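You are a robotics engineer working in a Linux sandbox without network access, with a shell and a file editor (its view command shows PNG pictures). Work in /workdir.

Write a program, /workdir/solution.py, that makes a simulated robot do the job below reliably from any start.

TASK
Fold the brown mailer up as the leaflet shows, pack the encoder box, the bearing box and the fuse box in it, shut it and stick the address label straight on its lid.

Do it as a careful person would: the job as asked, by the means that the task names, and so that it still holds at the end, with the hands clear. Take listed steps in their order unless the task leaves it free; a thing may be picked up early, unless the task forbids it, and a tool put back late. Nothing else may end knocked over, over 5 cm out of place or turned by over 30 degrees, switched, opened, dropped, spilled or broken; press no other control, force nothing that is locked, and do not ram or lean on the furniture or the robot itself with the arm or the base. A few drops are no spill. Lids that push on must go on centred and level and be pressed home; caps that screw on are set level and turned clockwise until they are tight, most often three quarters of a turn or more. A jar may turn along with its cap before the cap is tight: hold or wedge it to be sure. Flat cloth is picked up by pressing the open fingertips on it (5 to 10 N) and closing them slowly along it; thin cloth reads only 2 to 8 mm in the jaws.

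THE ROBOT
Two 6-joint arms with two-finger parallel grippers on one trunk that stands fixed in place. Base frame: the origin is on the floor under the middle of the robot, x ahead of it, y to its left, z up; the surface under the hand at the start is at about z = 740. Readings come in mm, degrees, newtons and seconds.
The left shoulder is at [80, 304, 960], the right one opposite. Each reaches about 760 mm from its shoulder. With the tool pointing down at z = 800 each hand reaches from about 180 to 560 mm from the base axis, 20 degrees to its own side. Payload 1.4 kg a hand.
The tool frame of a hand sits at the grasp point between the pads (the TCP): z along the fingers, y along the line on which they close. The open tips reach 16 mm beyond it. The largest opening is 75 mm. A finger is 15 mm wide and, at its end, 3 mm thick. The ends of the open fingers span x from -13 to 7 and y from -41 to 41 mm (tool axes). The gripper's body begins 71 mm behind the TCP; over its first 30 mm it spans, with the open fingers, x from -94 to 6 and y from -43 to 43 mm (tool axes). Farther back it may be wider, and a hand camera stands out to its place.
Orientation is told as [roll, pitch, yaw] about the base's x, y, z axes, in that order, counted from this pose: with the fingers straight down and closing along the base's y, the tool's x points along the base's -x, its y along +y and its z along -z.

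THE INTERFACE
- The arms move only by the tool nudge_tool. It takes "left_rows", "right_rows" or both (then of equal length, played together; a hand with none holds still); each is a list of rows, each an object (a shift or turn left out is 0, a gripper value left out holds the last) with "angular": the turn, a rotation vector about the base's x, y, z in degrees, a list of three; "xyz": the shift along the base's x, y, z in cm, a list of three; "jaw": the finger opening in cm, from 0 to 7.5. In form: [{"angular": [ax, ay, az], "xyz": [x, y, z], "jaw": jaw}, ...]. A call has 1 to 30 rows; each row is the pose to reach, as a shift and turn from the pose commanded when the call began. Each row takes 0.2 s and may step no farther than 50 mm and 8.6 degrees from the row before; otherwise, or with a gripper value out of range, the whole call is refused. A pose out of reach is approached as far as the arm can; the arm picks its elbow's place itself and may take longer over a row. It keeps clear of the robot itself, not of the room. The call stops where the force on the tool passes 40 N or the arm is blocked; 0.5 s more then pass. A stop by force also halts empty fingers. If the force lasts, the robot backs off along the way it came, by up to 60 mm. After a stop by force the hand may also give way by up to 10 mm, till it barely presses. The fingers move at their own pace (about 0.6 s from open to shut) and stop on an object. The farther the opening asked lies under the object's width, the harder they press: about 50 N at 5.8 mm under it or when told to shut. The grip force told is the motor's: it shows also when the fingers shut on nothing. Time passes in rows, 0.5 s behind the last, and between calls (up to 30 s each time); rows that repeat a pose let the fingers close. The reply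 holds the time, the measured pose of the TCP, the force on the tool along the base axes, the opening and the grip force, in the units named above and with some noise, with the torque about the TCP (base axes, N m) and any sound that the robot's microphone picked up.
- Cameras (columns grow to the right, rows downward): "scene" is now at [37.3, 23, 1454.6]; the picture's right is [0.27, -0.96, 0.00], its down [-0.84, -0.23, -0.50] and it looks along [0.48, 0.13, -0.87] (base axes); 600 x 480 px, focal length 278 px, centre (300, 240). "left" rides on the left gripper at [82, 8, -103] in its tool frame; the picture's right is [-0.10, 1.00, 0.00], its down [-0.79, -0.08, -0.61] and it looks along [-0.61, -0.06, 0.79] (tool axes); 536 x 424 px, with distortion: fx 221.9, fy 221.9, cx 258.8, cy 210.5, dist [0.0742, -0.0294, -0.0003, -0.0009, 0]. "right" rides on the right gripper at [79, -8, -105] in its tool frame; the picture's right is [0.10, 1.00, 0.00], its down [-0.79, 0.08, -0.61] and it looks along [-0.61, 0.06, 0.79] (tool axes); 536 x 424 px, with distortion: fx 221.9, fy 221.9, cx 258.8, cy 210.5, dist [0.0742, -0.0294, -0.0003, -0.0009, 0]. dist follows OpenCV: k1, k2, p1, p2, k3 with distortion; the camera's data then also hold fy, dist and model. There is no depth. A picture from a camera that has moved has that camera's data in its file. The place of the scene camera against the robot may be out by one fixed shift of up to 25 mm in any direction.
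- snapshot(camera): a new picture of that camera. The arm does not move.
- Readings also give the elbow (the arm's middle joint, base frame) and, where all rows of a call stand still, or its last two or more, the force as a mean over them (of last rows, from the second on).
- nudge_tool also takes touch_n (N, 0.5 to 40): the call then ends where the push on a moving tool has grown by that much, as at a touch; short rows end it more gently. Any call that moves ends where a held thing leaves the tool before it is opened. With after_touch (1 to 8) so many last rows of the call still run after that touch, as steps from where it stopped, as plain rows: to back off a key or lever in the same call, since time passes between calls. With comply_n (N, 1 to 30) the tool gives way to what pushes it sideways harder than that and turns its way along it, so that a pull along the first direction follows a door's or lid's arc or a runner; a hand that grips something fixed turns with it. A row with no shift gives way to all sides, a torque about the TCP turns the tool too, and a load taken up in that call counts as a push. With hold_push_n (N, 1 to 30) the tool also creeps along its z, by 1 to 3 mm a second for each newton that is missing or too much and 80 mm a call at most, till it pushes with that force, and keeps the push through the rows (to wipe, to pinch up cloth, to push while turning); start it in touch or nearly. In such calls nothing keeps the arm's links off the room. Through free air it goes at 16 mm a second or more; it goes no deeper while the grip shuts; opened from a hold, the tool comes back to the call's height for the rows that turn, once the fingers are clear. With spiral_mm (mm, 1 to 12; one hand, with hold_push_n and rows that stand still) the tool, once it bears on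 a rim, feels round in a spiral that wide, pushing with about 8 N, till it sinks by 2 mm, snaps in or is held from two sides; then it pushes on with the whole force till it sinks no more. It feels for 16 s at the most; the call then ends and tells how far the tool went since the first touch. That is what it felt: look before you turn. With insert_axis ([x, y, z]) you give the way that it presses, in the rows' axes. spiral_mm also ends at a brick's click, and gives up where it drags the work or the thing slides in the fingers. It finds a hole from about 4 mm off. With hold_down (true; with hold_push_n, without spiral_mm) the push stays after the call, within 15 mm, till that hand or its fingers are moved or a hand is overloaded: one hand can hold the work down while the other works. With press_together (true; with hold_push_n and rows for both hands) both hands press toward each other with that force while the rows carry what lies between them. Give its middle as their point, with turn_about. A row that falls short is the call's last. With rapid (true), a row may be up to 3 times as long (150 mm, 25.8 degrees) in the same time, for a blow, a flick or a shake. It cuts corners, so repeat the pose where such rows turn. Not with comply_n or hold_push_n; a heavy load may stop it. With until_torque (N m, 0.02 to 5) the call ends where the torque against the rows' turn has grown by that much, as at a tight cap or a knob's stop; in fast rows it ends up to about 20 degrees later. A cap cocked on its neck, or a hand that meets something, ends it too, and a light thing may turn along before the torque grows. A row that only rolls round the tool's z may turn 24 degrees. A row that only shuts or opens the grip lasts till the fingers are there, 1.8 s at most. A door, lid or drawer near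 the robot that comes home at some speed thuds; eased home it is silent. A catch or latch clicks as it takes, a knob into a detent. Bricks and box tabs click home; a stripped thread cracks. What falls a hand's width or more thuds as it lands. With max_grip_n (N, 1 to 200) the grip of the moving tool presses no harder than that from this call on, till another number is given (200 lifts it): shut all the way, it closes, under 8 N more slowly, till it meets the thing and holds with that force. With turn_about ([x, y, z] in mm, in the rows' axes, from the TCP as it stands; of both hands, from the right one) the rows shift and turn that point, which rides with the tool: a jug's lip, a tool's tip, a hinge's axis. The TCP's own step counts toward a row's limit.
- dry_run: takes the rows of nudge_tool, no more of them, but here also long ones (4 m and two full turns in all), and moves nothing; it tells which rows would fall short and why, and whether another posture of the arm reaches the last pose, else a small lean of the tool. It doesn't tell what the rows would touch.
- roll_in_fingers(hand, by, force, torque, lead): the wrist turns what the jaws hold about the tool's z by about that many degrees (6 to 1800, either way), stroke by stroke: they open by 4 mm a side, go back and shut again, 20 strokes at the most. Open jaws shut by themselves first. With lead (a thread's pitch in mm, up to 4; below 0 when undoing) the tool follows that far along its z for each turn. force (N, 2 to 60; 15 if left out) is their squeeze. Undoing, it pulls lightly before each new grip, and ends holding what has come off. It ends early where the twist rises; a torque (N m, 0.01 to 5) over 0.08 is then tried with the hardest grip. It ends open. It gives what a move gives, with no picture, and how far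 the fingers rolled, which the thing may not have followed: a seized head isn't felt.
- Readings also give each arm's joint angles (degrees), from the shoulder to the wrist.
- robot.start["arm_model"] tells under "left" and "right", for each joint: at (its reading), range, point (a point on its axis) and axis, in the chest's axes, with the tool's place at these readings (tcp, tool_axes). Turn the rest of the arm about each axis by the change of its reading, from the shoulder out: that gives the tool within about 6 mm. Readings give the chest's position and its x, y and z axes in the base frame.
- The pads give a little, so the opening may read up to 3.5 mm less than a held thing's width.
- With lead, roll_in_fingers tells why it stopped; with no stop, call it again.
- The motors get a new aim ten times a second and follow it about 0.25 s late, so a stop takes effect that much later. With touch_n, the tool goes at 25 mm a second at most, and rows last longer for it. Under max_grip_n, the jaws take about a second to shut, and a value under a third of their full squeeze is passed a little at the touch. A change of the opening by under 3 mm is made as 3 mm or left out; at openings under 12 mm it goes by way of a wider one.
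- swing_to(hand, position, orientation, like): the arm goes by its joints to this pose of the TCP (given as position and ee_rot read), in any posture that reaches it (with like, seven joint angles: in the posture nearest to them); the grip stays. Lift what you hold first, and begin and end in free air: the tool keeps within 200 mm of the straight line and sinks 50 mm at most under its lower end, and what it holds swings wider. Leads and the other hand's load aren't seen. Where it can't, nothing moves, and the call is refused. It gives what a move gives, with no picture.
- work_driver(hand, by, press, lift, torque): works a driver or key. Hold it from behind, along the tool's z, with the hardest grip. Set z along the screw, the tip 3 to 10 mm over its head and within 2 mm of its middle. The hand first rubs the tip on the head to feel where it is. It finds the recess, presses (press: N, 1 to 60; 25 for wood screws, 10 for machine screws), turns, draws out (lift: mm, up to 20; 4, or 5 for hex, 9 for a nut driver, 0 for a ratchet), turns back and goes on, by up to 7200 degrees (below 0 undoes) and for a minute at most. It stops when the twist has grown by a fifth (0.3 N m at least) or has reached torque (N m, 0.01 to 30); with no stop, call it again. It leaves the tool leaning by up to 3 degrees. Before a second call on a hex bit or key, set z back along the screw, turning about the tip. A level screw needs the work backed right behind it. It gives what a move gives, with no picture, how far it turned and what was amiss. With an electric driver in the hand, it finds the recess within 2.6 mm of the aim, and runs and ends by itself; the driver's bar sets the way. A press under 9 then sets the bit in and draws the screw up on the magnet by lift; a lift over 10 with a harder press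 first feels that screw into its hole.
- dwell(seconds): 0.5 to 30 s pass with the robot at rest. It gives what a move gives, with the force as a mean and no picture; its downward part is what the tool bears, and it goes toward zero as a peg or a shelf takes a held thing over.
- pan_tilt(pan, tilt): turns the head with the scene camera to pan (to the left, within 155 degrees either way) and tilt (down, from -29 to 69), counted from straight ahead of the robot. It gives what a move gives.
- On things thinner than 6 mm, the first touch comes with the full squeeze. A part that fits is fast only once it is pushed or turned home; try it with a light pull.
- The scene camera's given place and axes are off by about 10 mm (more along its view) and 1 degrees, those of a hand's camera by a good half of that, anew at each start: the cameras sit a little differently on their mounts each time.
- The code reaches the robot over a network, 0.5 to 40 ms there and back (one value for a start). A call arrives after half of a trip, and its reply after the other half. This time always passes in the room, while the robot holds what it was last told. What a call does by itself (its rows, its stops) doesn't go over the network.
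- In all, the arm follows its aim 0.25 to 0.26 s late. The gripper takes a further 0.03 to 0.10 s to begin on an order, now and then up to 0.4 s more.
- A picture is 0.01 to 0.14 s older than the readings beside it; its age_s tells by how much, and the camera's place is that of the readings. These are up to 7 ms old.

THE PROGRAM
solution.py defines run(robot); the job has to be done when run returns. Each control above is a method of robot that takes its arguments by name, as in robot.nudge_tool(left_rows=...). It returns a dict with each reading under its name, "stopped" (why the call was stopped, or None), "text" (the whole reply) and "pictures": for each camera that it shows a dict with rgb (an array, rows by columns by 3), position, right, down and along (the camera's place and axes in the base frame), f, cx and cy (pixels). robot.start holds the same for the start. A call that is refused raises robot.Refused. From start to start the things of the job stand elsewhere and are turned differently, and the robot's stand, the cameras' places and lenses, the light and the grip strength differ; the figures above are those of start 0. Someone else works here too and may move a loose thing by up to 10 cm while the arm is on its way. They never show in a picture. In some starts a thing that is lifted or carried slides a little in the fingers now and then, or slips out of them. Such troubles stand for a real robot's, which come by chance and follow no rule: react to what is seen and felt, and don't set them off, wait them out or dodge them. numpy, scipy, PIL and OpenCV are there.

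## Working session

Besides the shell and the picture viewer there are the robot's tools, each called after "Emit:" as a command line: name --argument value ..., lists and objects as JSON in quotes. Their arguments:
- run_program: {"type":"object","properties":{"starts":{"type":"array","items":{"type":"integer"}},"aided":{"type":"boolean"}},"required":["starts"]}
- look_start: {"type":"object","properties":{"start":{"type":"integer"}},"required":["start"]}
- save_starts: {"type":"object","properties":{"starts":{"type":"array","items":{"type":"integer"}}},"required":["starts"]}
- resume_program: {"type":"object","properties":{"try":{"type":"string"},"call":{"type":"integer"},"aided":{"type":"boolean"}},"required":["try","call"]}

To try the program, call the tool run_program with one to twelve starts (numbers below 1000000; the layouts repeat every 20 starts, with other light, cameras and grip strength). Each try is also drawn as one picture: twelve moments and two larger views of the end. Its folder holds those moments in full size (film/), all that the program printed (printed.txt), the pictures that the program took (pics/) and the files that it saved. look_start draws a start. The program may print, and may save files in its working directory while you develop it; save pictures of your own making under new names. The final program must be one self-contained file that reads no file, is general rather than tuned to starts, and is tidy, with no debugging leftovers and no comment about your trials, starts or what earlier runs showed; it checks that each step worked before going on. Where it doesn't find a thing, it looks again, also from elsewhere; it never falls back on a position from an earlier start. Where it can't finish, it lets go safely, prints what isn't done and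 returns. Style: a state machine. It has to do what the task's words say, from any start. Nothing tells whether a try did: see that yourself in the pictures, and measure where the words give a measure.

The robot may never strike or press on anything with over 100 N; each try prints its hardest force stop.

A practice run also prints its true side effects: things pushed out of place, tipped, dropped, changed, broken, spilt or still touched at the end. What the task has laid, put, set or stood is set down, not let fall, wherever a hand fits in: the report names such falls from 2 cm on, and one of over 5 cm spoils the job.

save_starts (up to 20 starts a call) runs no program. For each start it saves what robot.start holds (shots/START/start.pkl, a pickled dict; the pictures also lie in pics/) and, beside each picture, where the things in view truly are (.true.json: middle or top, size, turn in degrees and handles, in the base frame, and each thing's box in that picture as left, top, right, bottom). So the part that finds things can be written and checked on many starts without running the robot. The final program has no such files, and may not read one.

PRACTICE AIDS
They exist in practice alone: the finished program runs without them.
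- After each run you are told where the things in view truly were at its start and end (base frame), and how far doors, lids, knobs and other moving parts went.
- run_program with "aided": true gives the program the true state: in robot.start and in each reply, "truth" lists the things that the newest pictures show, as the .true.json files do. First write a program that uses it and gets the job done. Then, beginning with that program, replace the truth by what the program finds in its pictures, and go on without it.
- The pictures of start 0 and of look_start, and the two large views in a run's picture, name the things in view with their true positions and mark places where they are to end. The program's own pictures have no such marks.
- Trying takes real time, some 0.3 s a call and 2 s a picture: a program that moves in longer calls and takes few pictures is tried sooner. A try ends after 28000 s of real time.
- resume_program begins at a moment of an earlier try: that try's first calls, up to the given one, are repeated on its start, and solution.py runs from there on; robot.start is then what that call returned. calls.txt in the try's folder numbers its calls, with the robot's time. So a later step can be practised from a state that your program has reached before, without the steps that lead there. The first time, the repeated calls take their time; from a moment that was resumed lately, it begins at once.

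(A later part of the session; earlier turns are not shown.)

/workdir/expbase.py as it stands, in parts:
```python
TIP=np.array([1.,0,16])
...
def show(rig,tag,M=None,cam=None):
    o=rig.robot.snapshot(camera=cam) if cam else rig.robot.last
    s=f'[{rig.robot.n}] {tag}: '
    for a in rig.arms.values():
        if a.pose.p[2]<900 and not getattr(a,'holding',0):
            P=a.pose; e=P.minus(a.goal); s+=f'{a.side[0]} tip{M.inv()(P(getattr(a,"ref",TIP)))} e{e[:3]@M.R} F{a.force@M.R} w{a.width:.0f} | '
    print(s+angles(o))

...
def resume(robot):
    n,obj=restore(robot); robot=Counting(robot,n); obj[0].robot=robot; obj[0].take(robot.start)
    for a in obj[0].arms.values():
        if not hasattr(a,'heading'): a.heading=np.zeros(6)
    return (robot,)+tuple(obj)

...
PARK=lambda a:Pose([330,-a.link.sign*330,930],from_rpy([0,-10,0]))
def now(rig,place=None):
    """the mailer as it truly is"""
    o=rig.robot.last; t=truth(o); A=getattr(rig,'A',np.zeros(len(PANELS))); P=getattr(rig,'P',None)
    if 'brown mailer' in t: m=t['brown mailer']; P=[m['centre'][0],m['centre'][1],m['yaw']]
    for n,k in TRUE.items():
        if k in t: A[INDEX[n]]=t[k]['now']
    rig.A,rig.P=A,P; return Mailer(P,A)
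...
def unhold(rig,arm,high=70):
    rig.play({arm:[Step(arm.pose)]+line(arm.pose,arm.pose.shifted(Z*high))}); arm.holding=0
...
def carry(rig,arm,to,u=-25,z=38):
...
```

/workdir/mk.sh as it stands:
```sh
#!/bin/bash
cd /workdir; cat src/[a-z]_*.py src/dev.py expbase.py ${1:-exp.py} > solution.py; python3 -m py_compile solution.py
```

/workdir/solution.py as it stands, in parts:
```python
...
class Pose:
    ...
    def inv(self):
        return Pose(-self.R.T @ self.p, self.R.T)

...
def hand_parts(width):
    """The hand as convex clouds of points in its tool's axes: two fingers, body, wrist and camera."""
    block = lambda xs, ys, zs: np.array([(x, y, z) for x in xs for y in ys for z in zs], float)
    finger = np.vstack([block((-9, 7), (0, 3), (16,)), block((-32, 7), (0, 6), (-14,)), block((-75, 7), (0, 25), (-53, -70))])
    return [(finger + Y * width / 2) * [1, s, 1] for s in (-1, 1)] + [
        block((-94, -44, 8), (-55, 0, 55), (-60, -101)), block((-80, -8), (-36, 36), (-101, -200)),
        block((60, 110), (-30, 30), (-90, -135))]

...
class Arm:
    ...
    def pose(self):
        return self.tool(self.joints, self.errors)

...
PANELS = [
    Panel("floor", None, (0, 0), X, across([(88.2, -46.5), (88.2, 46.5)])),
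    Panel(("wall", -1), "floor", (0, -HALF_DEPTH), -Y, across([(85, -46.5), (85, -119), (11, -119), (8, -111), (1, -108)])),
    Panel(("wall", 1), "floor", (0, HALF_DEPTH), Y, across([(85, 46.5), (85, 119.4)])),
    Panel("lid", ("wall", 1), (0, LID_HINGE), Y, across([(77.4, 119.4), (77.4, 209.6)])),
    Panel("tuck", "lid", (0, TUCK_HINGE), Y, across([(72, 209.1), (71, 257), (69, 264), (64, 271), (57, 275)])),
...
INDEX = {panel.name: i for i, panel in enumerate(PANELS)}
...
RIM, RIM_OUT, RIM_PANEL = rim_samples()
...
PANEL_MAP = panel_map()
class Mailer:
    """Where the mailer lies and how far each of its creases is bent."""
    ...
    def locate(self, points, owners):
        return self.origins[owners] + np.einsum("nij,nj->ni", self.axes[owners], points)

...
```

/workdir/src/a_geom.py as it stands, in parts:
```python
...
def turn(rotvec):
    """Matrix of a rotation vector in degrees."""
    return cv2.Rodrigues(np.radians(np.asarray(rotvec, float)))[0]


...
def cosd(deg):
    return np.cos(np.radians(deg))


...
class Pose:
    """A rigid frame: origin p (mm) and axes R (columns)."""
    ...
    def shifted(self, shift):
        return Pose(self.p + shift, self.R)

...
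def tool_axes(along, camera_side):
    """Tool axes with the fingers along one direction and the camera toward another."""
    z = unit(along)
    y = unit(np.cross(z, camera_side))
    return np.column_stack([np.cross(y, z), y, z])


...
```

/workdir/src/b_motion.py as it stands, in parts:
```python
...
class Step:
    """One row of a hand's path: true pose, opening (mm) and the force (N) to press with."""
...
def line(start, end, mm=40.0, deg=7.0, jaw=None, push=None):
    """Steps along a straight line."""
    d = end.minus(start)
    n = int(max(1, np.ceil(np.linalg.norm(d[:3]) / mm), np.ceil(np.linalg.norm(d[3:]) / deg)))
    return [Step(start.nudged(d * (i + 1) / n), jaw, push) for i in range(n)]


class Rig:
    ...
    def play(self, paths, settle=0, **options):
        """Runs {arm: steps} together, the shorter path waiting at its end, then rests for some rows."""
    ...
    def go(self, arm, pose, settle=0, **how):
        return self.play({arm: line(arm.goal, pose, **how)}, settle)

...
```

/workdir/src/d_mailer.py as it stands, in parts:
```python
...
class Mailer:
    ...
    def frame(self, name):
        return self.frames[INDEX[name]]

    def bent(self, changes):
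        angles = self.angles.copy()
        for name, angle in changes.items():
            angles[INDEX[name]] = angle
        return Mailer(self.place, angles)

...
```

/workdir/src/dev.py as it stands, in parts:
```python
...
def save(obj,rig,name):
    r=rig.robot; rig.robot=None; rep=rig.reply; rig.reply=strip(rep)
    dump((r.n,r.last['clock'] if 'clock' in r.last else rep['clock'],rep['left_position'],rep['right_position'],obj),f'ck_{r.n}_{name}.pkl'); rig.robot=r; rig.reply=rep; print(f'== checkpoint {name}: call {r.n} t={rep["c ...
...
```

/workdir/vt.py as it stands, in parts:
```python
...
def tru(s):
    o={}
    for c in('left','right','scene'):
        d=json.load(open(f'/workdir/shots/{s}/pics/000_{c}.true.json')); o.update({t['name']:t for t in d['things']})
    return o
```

```bash
cd /workdir && cat lay.py && python3 - <<'EOF'
from vt import *
for s in range(20):
    t=tru(s); f=t.get('label feeder'); l=t.get('address label'); m=t.get('brown mailer')
    print(s,'M',np.round(m['centre'][:2]),round(m['yaw']),'label',l and (np.round(l['centre'][:2]),round(l['yaw'])),'feeder',f and np.round(f['centre'][:2]), [ (n[:3],np.round(t[n]['centre'][:2]).astype(int).tolist()) for n in ('encoder box','bearing box','fuse box') if n in t])
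EOF
```

```text
from vt import *
S=.36
ims=[]
for s in range(20):
    t=tru(s); gx,gy=np.meshgrid(np.arange(950,50,-1/S),np.arange(750,-750,-1/S),indexing='ij'); P=np.stack([gx,gy,gx*0+740],-1)
    im=np.zeros(gx.shape+(3,),'u1')
    for c in ('scene',):
        v=lv(f'shots/{s}/pics/000_{c}'); im=gam(sample(v.rgb,v.project(P),0))
    im=np.ascontiguousarray(im); px=lambda p:np.round(np.c_[(750-p[:,1])*S,(950-p[:,0])*S]).astype(np.int32)
    for n,col in (('encoder box',(255,255,0)),('bearing box',(0,90,255)),('fuse box',(255,0,0)),('label feeder',(0,255,0)),('address label',(255,0,255))):
        if n in t:
            o=t[n]; w,d=np.array(o['size'][:2])/2; cv2.polylines(im,[px(flat_pose(*o['centre'],o['yaw'])([[w,d,0],[-w,d,0],[-w,-d,0],[w,-d,0]]))],True,col,1)
    o=t['brown mailer']; M=flat_pose(*o['centre'],o['yaw'])
    for p in PANELS: cv2.polylines(im,[px(M(np.c_[p.outline,p.outline[:,0]*0]))],True,(255,255,255),1)
    cv2.drawMarker(im,tuple(px(np.array([[380,0]]))[0].tolist()),(0,255,255),0,10)
    cv2.putText(im,str(s),(4,20),0,.7,(255,255,0),2); ims.append(im)
sheet(ims[:12],3,'v/a.png'); sheet(ims[12:],3,'v/b.png')
0 M [333. 198.] -127 label (array([ 480., -233.]), -52) feeder None [('enc', [566, 359]), ('bea', [263, 408]), ('fus', [409, 492])]
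1 M [427. -65.] 126 label (array([ 410., -426.]), -85) feeder [ 456. -422.] [('enc', [253, 381]), ('bea', [396, 306]), ('fus', [193, 179])]
2 M [ 479. -148.] -97 label (array([ 633., -437.]), -56) feeder None [('enc', [666, 289]), ('bea', [454, 398]), ('fus', [482, 261])]
3 M [342. -99.] -97 label (array([ 376., -446.]), -115) feeder None [('enc', [274, 132]), ('bea', [374, 250]), ('fus', [269, 295])]
4 M [381.  39.] -94 label (array([ 377., -287.]), -67) feeder [ 420. -268.] [('enc', [578, 373]), ('bea', [576, 457]), ('fus', [517, 258])]
5 M [372. -97.] -54 label (array([ 378., -456.]), -86) feeder None [('enc', [285, 295]), ('bea', [401, 200]), ('fus', [505, 299])]
6 M [438. -82.] 167 label (array([ 411., -498.]), -108) feeder None [('enc', [616, 113]), ('bea', [374, 143]), ('fus', [271, 299])]
7 M [384. -92.] -105 label (array([ 585., -320.]), -125) feeder None [('enc', [537, 432]), ('bea', [373, 190]), ('fus', [573, 194])]
8 M [494.   6.] 116 label (array([ 405., -310.]), -86) feeder [ 452. -307.] [('enc', [477, 416]), ('bea', [465, 257]), ('fus', [589, 306])]
9 M [297. 105.] -91 label (array([ 352., -218.]), -124) feeder None [('enc', [259, 439]), ('bea', [445, 417]), ('fus', [493, 330])]
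10 M [554. -13.] 86 label (array([ 354., -393.]), -95) feeder None [('enc', [501, 313]), ('bea', [361, 230]), ('fus', [665, 416])]
11 M [411. -59.] 147 label (array([ 439., -431.]), -53) feeder None [('enc', [429, 241]), ('bea', [534, 372]), ('fus', [617, 143])]
12 M [374. 130.] -83 label (array([ 492., -137.]), -90) feeder None [('enc', [611, 399]), ('bea', [361, 525]), ('fus', [603, 305])]
13 M [312.  77.] -59 label (array([ 379., -223.]), -104) feeder None [('enc', [260, 490]), ('bea', [429, 453]), ('fus', [505, 344])]
14 M [236.  -8.] -89 label (array([ 464., -269.]), -56) feeder None [('enc', [221, 291]), ('bea', [405, 459]), ('fus', [351, 372])]
15 M [269. -53.] -81 label (array([ 318., -391.]), -121) feeder None [('enc', [358, 211]), ('bea', [231, 300]), ('fus', [502, 292])]
16 M [ 424. -104.] 179 label (array([ 489., -390.]), -117) feeder None [('enc', [401, 241]), ('bea', [367, 131]), ('fus', [461, 330])]
17 M [ 419. -168.] -50 label (array([ 446., -454.]), -69) feeder None [('enc', [573, 164]), ('bea', [416, 235]), ('fus', [643, 354])]
18 M [464.  -8.] -32 label (array([ 427., -339.]), -67) feeder [ 470. -320.] [('enc', [299, 261]), ('bea', [569, 388]), ('fus', [472, 344])]
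19 M [451.   8.] -73 label (array([ 538., -283.]), -93) feeder [ 585. -286.] [('enc', [472, 424]), ('bea', [528, 270]), ('fus', [567, 354])]
```

```bash
cd /workdir && python3 lay.py
```

```text
(no output)
```

View /workdir/v/a.png

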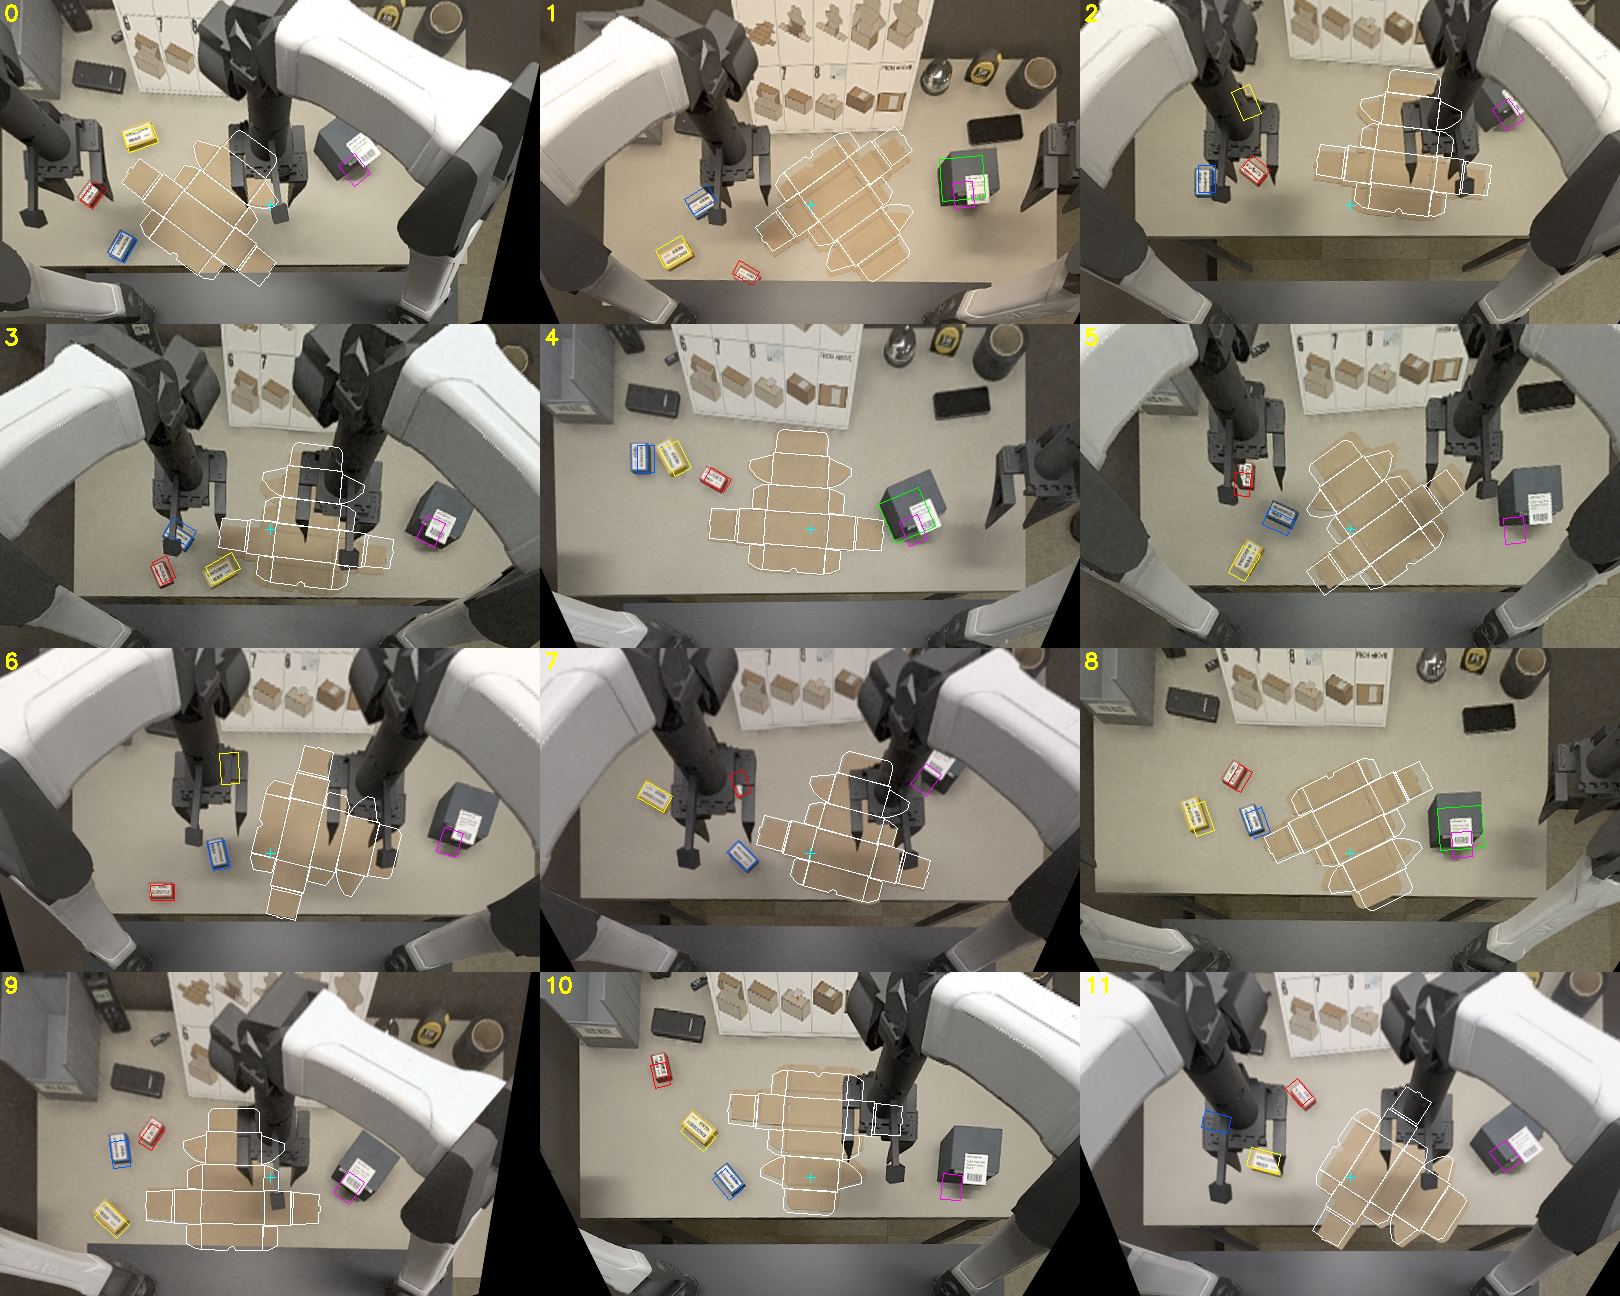

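```bash
cd /workdir && cat >> expbase.py <<'EOF'
def lean_axes(M,out,back,yaw=0):
    """top toward mailer +u by out, toward the front by back; camera toward the front"""
    return M.R@turn(X*back)@turn(Y*out)@turn(Z*yaw)@tool_axes(-Z,-Y)
def holdm(rig,arm,M,u,v,out,back=0,N=22,high=90,jaw=0):
    if getattr(arm,'holding',0): unhold(rig,arm,high)
    R=lean_axes(M,out,back); H=Pose(M([u,v,0])-R@TIP,R); arm.ref=TIP
    rig.play({arm:line(arm.goal,H.shifted(Z*high),jaw=jaw)+line(H.shifted(Z*high),H.shifted(Z*20))+line(H.shifted(Z*20),H.shifted(-Z*3),mm=8)+[Step(H.shifted(-Z*3),push=-Z*N*k) for k in (.5,1)]},settle=1)
    show(rig,'hold',M); arm.holding=1
def ear(rig,arm,s,e,lean,back,top=115,a=33,h=42,give=22):
    m=now(rig); M=m.pose; f0=m[('wall',e)]; R=lean_axes(M,s*lean,back); arm.ref=TIP
    def st(psi,gap=0,a=a,f=1):
        k=np.clip(psi/15,0,1)*f; mm=m.bent({('wall',e):f0+give*k*max(cosd(psi),0),('ear',s,e):psi}); F=mm.frame(('ear',s,e)); n=F.R[:,2]
        half=8*abs(n@R[:,0])+3*abs(n@R[:,1])
        return Step(Pose(F([s*(85+a),e*(46.5+h),-3-half-gap])-R@TIP,R),jaw=0,push=n*1.5*k)
    S=st(0,7).pose; A=S.shifted(M.R@[s*40,0,12])
    rig.play({arm:line(arm.goal,A.shifted(Z*60),jaw=0)+line(A.shifted(Z*60),A,mm=25)+line(A,S,mm=15)},settle=1); show(rig,'behind',M)
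    for p0,p1 in((0,40),(40,80),(80,top)):
        rig.play({arm:[st(p) for p in np.linspace(p0,p1,6)[1:]]},settle=1); show(rig,f'ear{p1}',M)
    B=st(55,4,f=0).pose
    rig.play({arm:[st(p,f=0) for p in np.linspace(top,60,4)[1:]]+line(B,B.shifted(M.R@[s*30,0,15]),mm=15)},settle=1); show(rig,'off',M)
EOF
cat > exp.py <<'EOF'
def main(robot):
    robot,rig,*M=resume(robot); L,R=rig.left,rig.right
    rig.go(R,PARK(R))
    carry(rig,L,(385,95,-85))
    rig.go(L,L.goal.shifted(Y*200))
    M=now(rig).pose
    holdm(rig,R,M,70,-33,25)
    save((rig,M),rig,'turned')
    ear(rig,L,-1,-1,35,22)
    ear(rig,L,-1,1,47,10)
    show(rig,'off',now(rig).pose,'scene')
    save((rig,M),rig,'ears')
EOF
./mk.sh
```

```text
(no output)
```

Emit:
resume_program --try "066_start4" --call 98 --aided true

```text
start 4: the program ran to its end; ended at 208 s after 18 calls; force stops 0; side effects: parcel is still touched; picture: runs/069_start4/film.png
truly, at the start (base frame, mm): brown mailer middle [381.0, 39.0, 741.0], turned -94.0 degrees; encoder box middle [578.0, 373.0, 748.0], turned 28.0 degrees; brown mailer inside top [385.0, 39.0, 743.0], turned -94.0 degrees; bearing box middle [576.0, 457.0, 748.0], turned 180.0 degrees; fuse box middle [517.0, 258.0, 748.0], turned -120.0 degrees; address label middle [377.0, -287.0, 815.0], turned -67.0 degrees; label feeder middle [420.0, -268.0, 777.0], turned -67.0 degrees; brown mailer right inner wall middle [368.0, -165.0, 741.0], turned to -0.0 degrees (shut 90.0, open 0.0); brown mailer right wall top middle [371.0, -126.0, 741.0], turned to -0.0 degrees (shut 90.0, open 0.0); brown mailer right outer wall middle [373.0, -86.0, 741.0], turned to -0.0 degrees (shut 90.0, open 0.0); brown mailer right front ear middle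 [293.0, -61.0, 741.0], turned to -0.0 degrees (shut 90.0, open 0.0); brown mailer right back ear middle [456.0, -71.0, 741.0], turned to 0.0 degrees (shut 90.0, open 0.0); brown mailer left inner wall middle [394.0, 242.0, 741.0], turned to -0.0 degrees (shut 90.0, open 0.0); brown mailer right lid wing middle [537.0, -74.0, 741.0], turned to 0.0 degrees (shut 90.0, open 0.0)
truly, at the end (base frame, mm): brown mailer middle [420.0, 88.0, 741.0], turned -88.0 degrees; encoder box middle [578.0, 373.0, 748.0], turned 28.0 degrees; brown mailer inside top [424.0, 89.0, 743.0], turned -88.0 degrees; bearing box middle [576.0, 457.0, 748.0], turned 180.0 degrees; fuse box middle [327.0, 523.0, 748.0], turned -155.0 degrees; address label middle [377.0, -287.0, 815.0], turned -67.0 degrees; brown mailer right front ear middle [355.0, -19.0, 768.0], turned to 0.1 degrees (shut 90.0, open 0.0); brown mailer right outer wall middle [425.0, -37.0, 742.0], turned to 0.7 degrees (shut 90.0, open 0.0); brown mailer left back ear middle [472.0, 194.0, 776.0], turned to 21.8 degrees (shut 90.0, open 0.0); brown mailer left wall top middle [414.0, 253.0, 742.0], turned to 0.0 degrees (shut 90.0, open 0.0); brown mailer front wall middle [350.0, 86.0, 769.0], turned to 50.2 degrees (shut 90.0, open 0.0); brown mailer left lid wing middle [517.0, 196.0, 844.0], turned to 1.3 degrees (shut 90.0, open 0.0); brown mailer left outer wall middle [415.0, 213.0, 742.0], turned to 0.0 degrees (shut 90.0, open 0.0); brown mailer right wall top middle [426.0, -76.0, 742.0], turned to 0.0 degrees (shut 90.0, open 0.0); brown mailer left inner wall middle [412.0, 292.0, 742.0], turned to 0.0 degrees (shut 90.0, open 0.0); brown mailer right back ear middle [488.0, -14.0, 772.0], turned to -1.4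 degrees (shut 90.0, open 0.0)
truly, parts that move: brown mailer right inner wall turns from 90 (shut) to 0 (open) degrees: -0 at the start, -0 to -0 on the way, -0 at the end; brown mailer right wall top turns from 90 (shut) to 0 (open) degrees: -0 at the start, -0 to -0 on the way, 0 at the end; brown mailer right outer wall turns from 90 (shut) to 0 (open) degrees: -0 at the start, -0 to 2.5 on the way, 0.7 at the end; brown mailer right front ear turns from 90 (shut) to 0 (open) degrees: -0 at the start, -0 to 0.1 on the way, 0.1 at the end; brown mailer right back ear turns from 90 (shut) to 0 (open) degrees: 0 at the start, -5.9 to 0.2 on the way, -1.4 at the end; brown mailer left inner wall turns from 90 (shut) to 0 (open) degrees: -0 at the start, -0 to -0 on the way, 0 at the end; brown mailer right lid wing turns from 90 (shut) to 0 (open) degrees: 0 at the start, -1 to 0 on the way, -1 at the end; brown mailer front wall turns from 90 (shut) to 0 (open) degrees: 50.8 at the start, 48.9 to 89 on the way, 50.2 at the end
restored /workdir/runs/066_start4/ck_98_front.pkl 1.2
[101] pinched: l tip[-22.2 -47.9  52.7] e[ 2.6 -1.5  2.7] F[ 6.2 -5.1 -0.5] w3 | M[387, 59, 741] -11 t0 F=89 B=56
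[102] carried: l tip[-19.8 -39.9  57.5] e[2.1 6.1 2.8] F[3.6 2.5 0.2] w3 | M[395, 91, 744] -84 t3 F=84 B=56
[103] off: l tip[-23.8 -44.5 120.5] e[-1.6  1.9  0.8] F[-0.2 -0.8 -1.7] w62 | M[417, 91, 741] -86 t0 F=51 B=57
[105] hold: l tip[-229.5  -63.5  120.6] e[-2.3  0.9  0.8] F[1.  3.5 0. ] w62 | r tip[ 70.7 -36.7  -3. ] e[ 0.7 -3.5 -0. ] F[-1.8  1.3 21.3] w0 | M[417, 91, 741] -86 t0 F=51 B=57 Rw=-1
== checkpoint turned: call 105 t=185.6
[106] behind: l tip[-122.7  -93.4   17.2] e[-4.5 -7.1 -3. ] F[-2.9 -1.1  3.3] w0 | M[417, 91, 741] -86 t0 F=49 B=57
[107] ear40: l tip[-118.9  -50.1   42. ] e[-2.5 -0.7 -0.6] F[-0.7 -4.7  0.7] w0 | M[417, 91, 742] -86 t0 F=65 B=57 Lfe=38
[108] ear80: l tip[-95.6 -46.5  50.3] e[ 0.4 -1.2 -0.7] F[-2.   1.6 -3.4] w0 | M[417, 91, 741] -86 t0 F=55 B=57 Lfe=78
[109] ear115: l tip[-78.4 -49.6  51.4] e[-1.1 -1.7 -0.2] F[-3.1  0.3  0.2] w0 | M[417, 91, 741] -86 t0 F=51 B=57 Lfe=110
[110] off: l tip[-143.9  -59.    58.6] e[ 0.1 -1.4  0. ] F[ 1.2 -0.6 -3.2] w0 | M[417, 91, 741] -86 t0 F=50 B=57 Lfe=55
[111] behind: l tip[-118.8   83.    24.7] e[-0.7  0.1 -0.2] F[-1.3  4.2 -1.3] w0 | M[417, 91, 741] -86 t0 F=50 B=57 Lbe=1
[112] ear40: l tip[-118.3   46.3   39.4] e[-2.2  1.5 -3.4] F[-3.   5.9 -3.1] w0 | M[415, 91, 742] -85 t0 F=50 B=76 Lfe=54 Lbe=26 Ro=1 Rbe=-1
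[113] ear80: l tip[-105.5   46.1   47.1] e[-9.8  6.  -3.5] F[-6.   5.4 -2.2] w0 | M[416, 91, 742] -85 t1 F=50 B=75 Lfe=54 Lbe=45 Lw=-1 Ro=1 Rbe=-1
[114] ear115: l tip[-93.9  63.5  50.5] e[-17.8  19.5  -0.5] F[-7.6  2.3  0.2] w0 | M[422, 88, 744] -89 t2 F=50 B=75 Lfe=54 Lbe=42 Ro=2 Rbe=-6
[115] off: l tip[-144.2   50.9   57.7] e[-0.9 -1.4 -2.1] F[ 0.6 -0.9 -1.6] w0 | M[420, 88, 741] -88 t0 F=50 B=61 Lfe=54 Lbe=22 Lw=1 Ro=1 Rbe=-1
[116] off: l tip[-149.    42.9   57.7] e[-0.8 -1.5 -2.1] F[ 0.7 -0.9 -1.6] w0 | M[420, 88, 741] -88 t0 F=50 Lfe=54 Lbe=22 Lw=1 Ro=1 Rbe=-1
== checkpoint ears: call 116 t=207.7
```

```bash
cd /workdir && cat >> expbase.py <<'EOF'
from scipy.spatial import ConvexHull
_g=np.array([(u,v,-1.5) for u in np.arange(-243,244,4.) for v in np.arange(-119,276,4.)]); _o=PANEL_MAP[((_g[:,1]+300)*2).astype(int),((_g[:,0]+300)*2).astype(int)]
SKIN,SKIN_PANEL=np.vstack([_g[_o>=0],RIM]),np.r_[_o[_o>=0],RIM_PANEL]
_H={}
def hulls(w):
    w=round(w)
    if w not in _H: _H[w]=[ConvexHull(p).equations for p in hand_parts(w)]
    return _H[w]
PARTS=['f-','f+','body','wrist','cam']
def clear(pose,w,m,skip=()):
    """nearest (gap, part, panel) and the lowest point of body"""
    keep=~np.isin(SKIN_PANEL,[INDEX[k] for k in skip]); q=pose.inv()(m.locate(SKIN[keep],SKIN_PANEL[keep]))
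    D=np.array([(q@h[:,:3].T+h[:,3]).max(1) for h in hulls(w)])-1.5; i,j=np.unravel_index(D.argmin(),D.shape)
    low=min(pose(p)[:,2].min() for p in hand_parts(w)[2:])-740
    return f'{D[i,j]:.0f} {PARTS[i]} {PANELS[SKIN_PANEL[keep][j]].name} low{low:.0f}'
def earpose(m,s,e,psi,out,back,yaw,a,h,give=20,gap=0,f=1):
    R=lean_axes(m.pose,s*out,back,-s*yaw); k=np.clip(psi/15,0,1)*f
    mm=m.bent({('wall',e):m[('wall',e)]+give*k*max(cosd(psi),0),('ear',s,e):psi}); F=mm.frame(('ear',s,e)); n=F.R[:,2]
    half=8*abs(n@R[:,0])+3*abs(n@R[:,1])
    return Step(Pose(F([s*(85+a),e*(46.5+h),-3-half-gap])-R@TIP,R),jaw=0,push=n*1.5*k),mm
EOF
./mk.sh && python3 - <<'EOF'
from solution import *
m=Mailer([400,90,-90]).bent({('wall',-1):50,('wall',1):58,'tuck':18,('ear',-1,-1):55})
import itertools
for psi in (0,20,45,70,90,112):
    r=[]
    for out,back,yaw,h in itertools.product((20,30,40,48),(0,10,20,30,40),(0,20,40),(30,42)):
        st,mm=earpose(m,-1,1,psi,out,back,yaw,33,h); c=clear(st.pose,0,mm,[('ear',-1,1)]); c2=clear(st.pose,0,mm,[p.name for p in PANELS if p.name!=('ear',-1,1)])
        r.append((min(float(c.split()[0]),float(c.split()[-1][3:]))+min(0,3*(float(c2.split()[0])+1)),out,back,yaw,h,c,c2.split()[0]))
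    print(psi); [print('  ',x) for x in sorted(r,reverse=True)[:4]]
EOF
```

```text
0
   (8.0, 40, 40, 40, 42, "17 f+ ('wall', 1) low33", '-4')
   (7.0, 48, 30, 20, 42, "16 f- ('wing', -1) low32", '-4')
   (7.0, 48, 20, 40, 42, "16 body ('wing', -1) low21", '-4')
   (7.0, 48, 20, 20, 42, "16 body ('wing', -1) low37", '-4')
20
   (18.0, 48, 40, 40, 42, "21 body ('inner', -1) low34", '-2')
   (16.0, 48, 30, 40, 42, "16 body ('wing', -1) low39", '-1')
   (16.0, 48, 30, 20, 42, "16 body ('wing', -1) low42", '-1')
   (15.0, 48, 30, 40, 30, "15 body ('wing', -1) low28", '-1')
45
   (25.0, 40, 40, 40, 42, "25 f+ ('wall', 1) low46", '-0')
   (24.0, 48, 40, 40, 42, "24 body ('inner', -1) low38", '1')
   (23.0, 48, 30, 40, 42, "23 body ('wing', -1) low43", '2')
   (21.0, 40, 30, 40, 42, "21 body ('wing', -1) low56", '0')
70
   (27.0, 40, 40, 0, 42, "27 f- ('wall', 1) low29", '0')
   (26.0, 48, 40, 20, 42, "26 body ('inner', -1) low39", '1')
   (26.0, 40, 40, 20, 42, "26 f- ('wall', 1) low46", '1')
   (26.0, 30, 40, 0, 42, "26 f- ('wall', 1) low41", '-0')
90
   (27.0, 30, 40, 20, 42, "27 f- ('wall', 1) low56", '1')
   (26.0, 40, 40, 40, 42, "26 f- ('wall', 1) low55", '1')
   (26.0, 40, 40, 40, 30, "26 f- ('wall', 1) low44", '1')
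   (26.0, 30, 40, 40, 42, "26 f- ('wall', 1) low64", '2')
112
   (23.0, 30, 30, 40, 42, "23 f- ('wall', 1) low75", '1')
   (23.0, 30, 30, 40, 30, "23 f- ('wall', 1) low65", '1')
   (23.0, 20, 30, 40, 42, "23 f+ ('wall', 1) low85", '1')
   (23.0, 20, 30, 40, 30, "23 f+ ('wall', 1) low75", '1')
```

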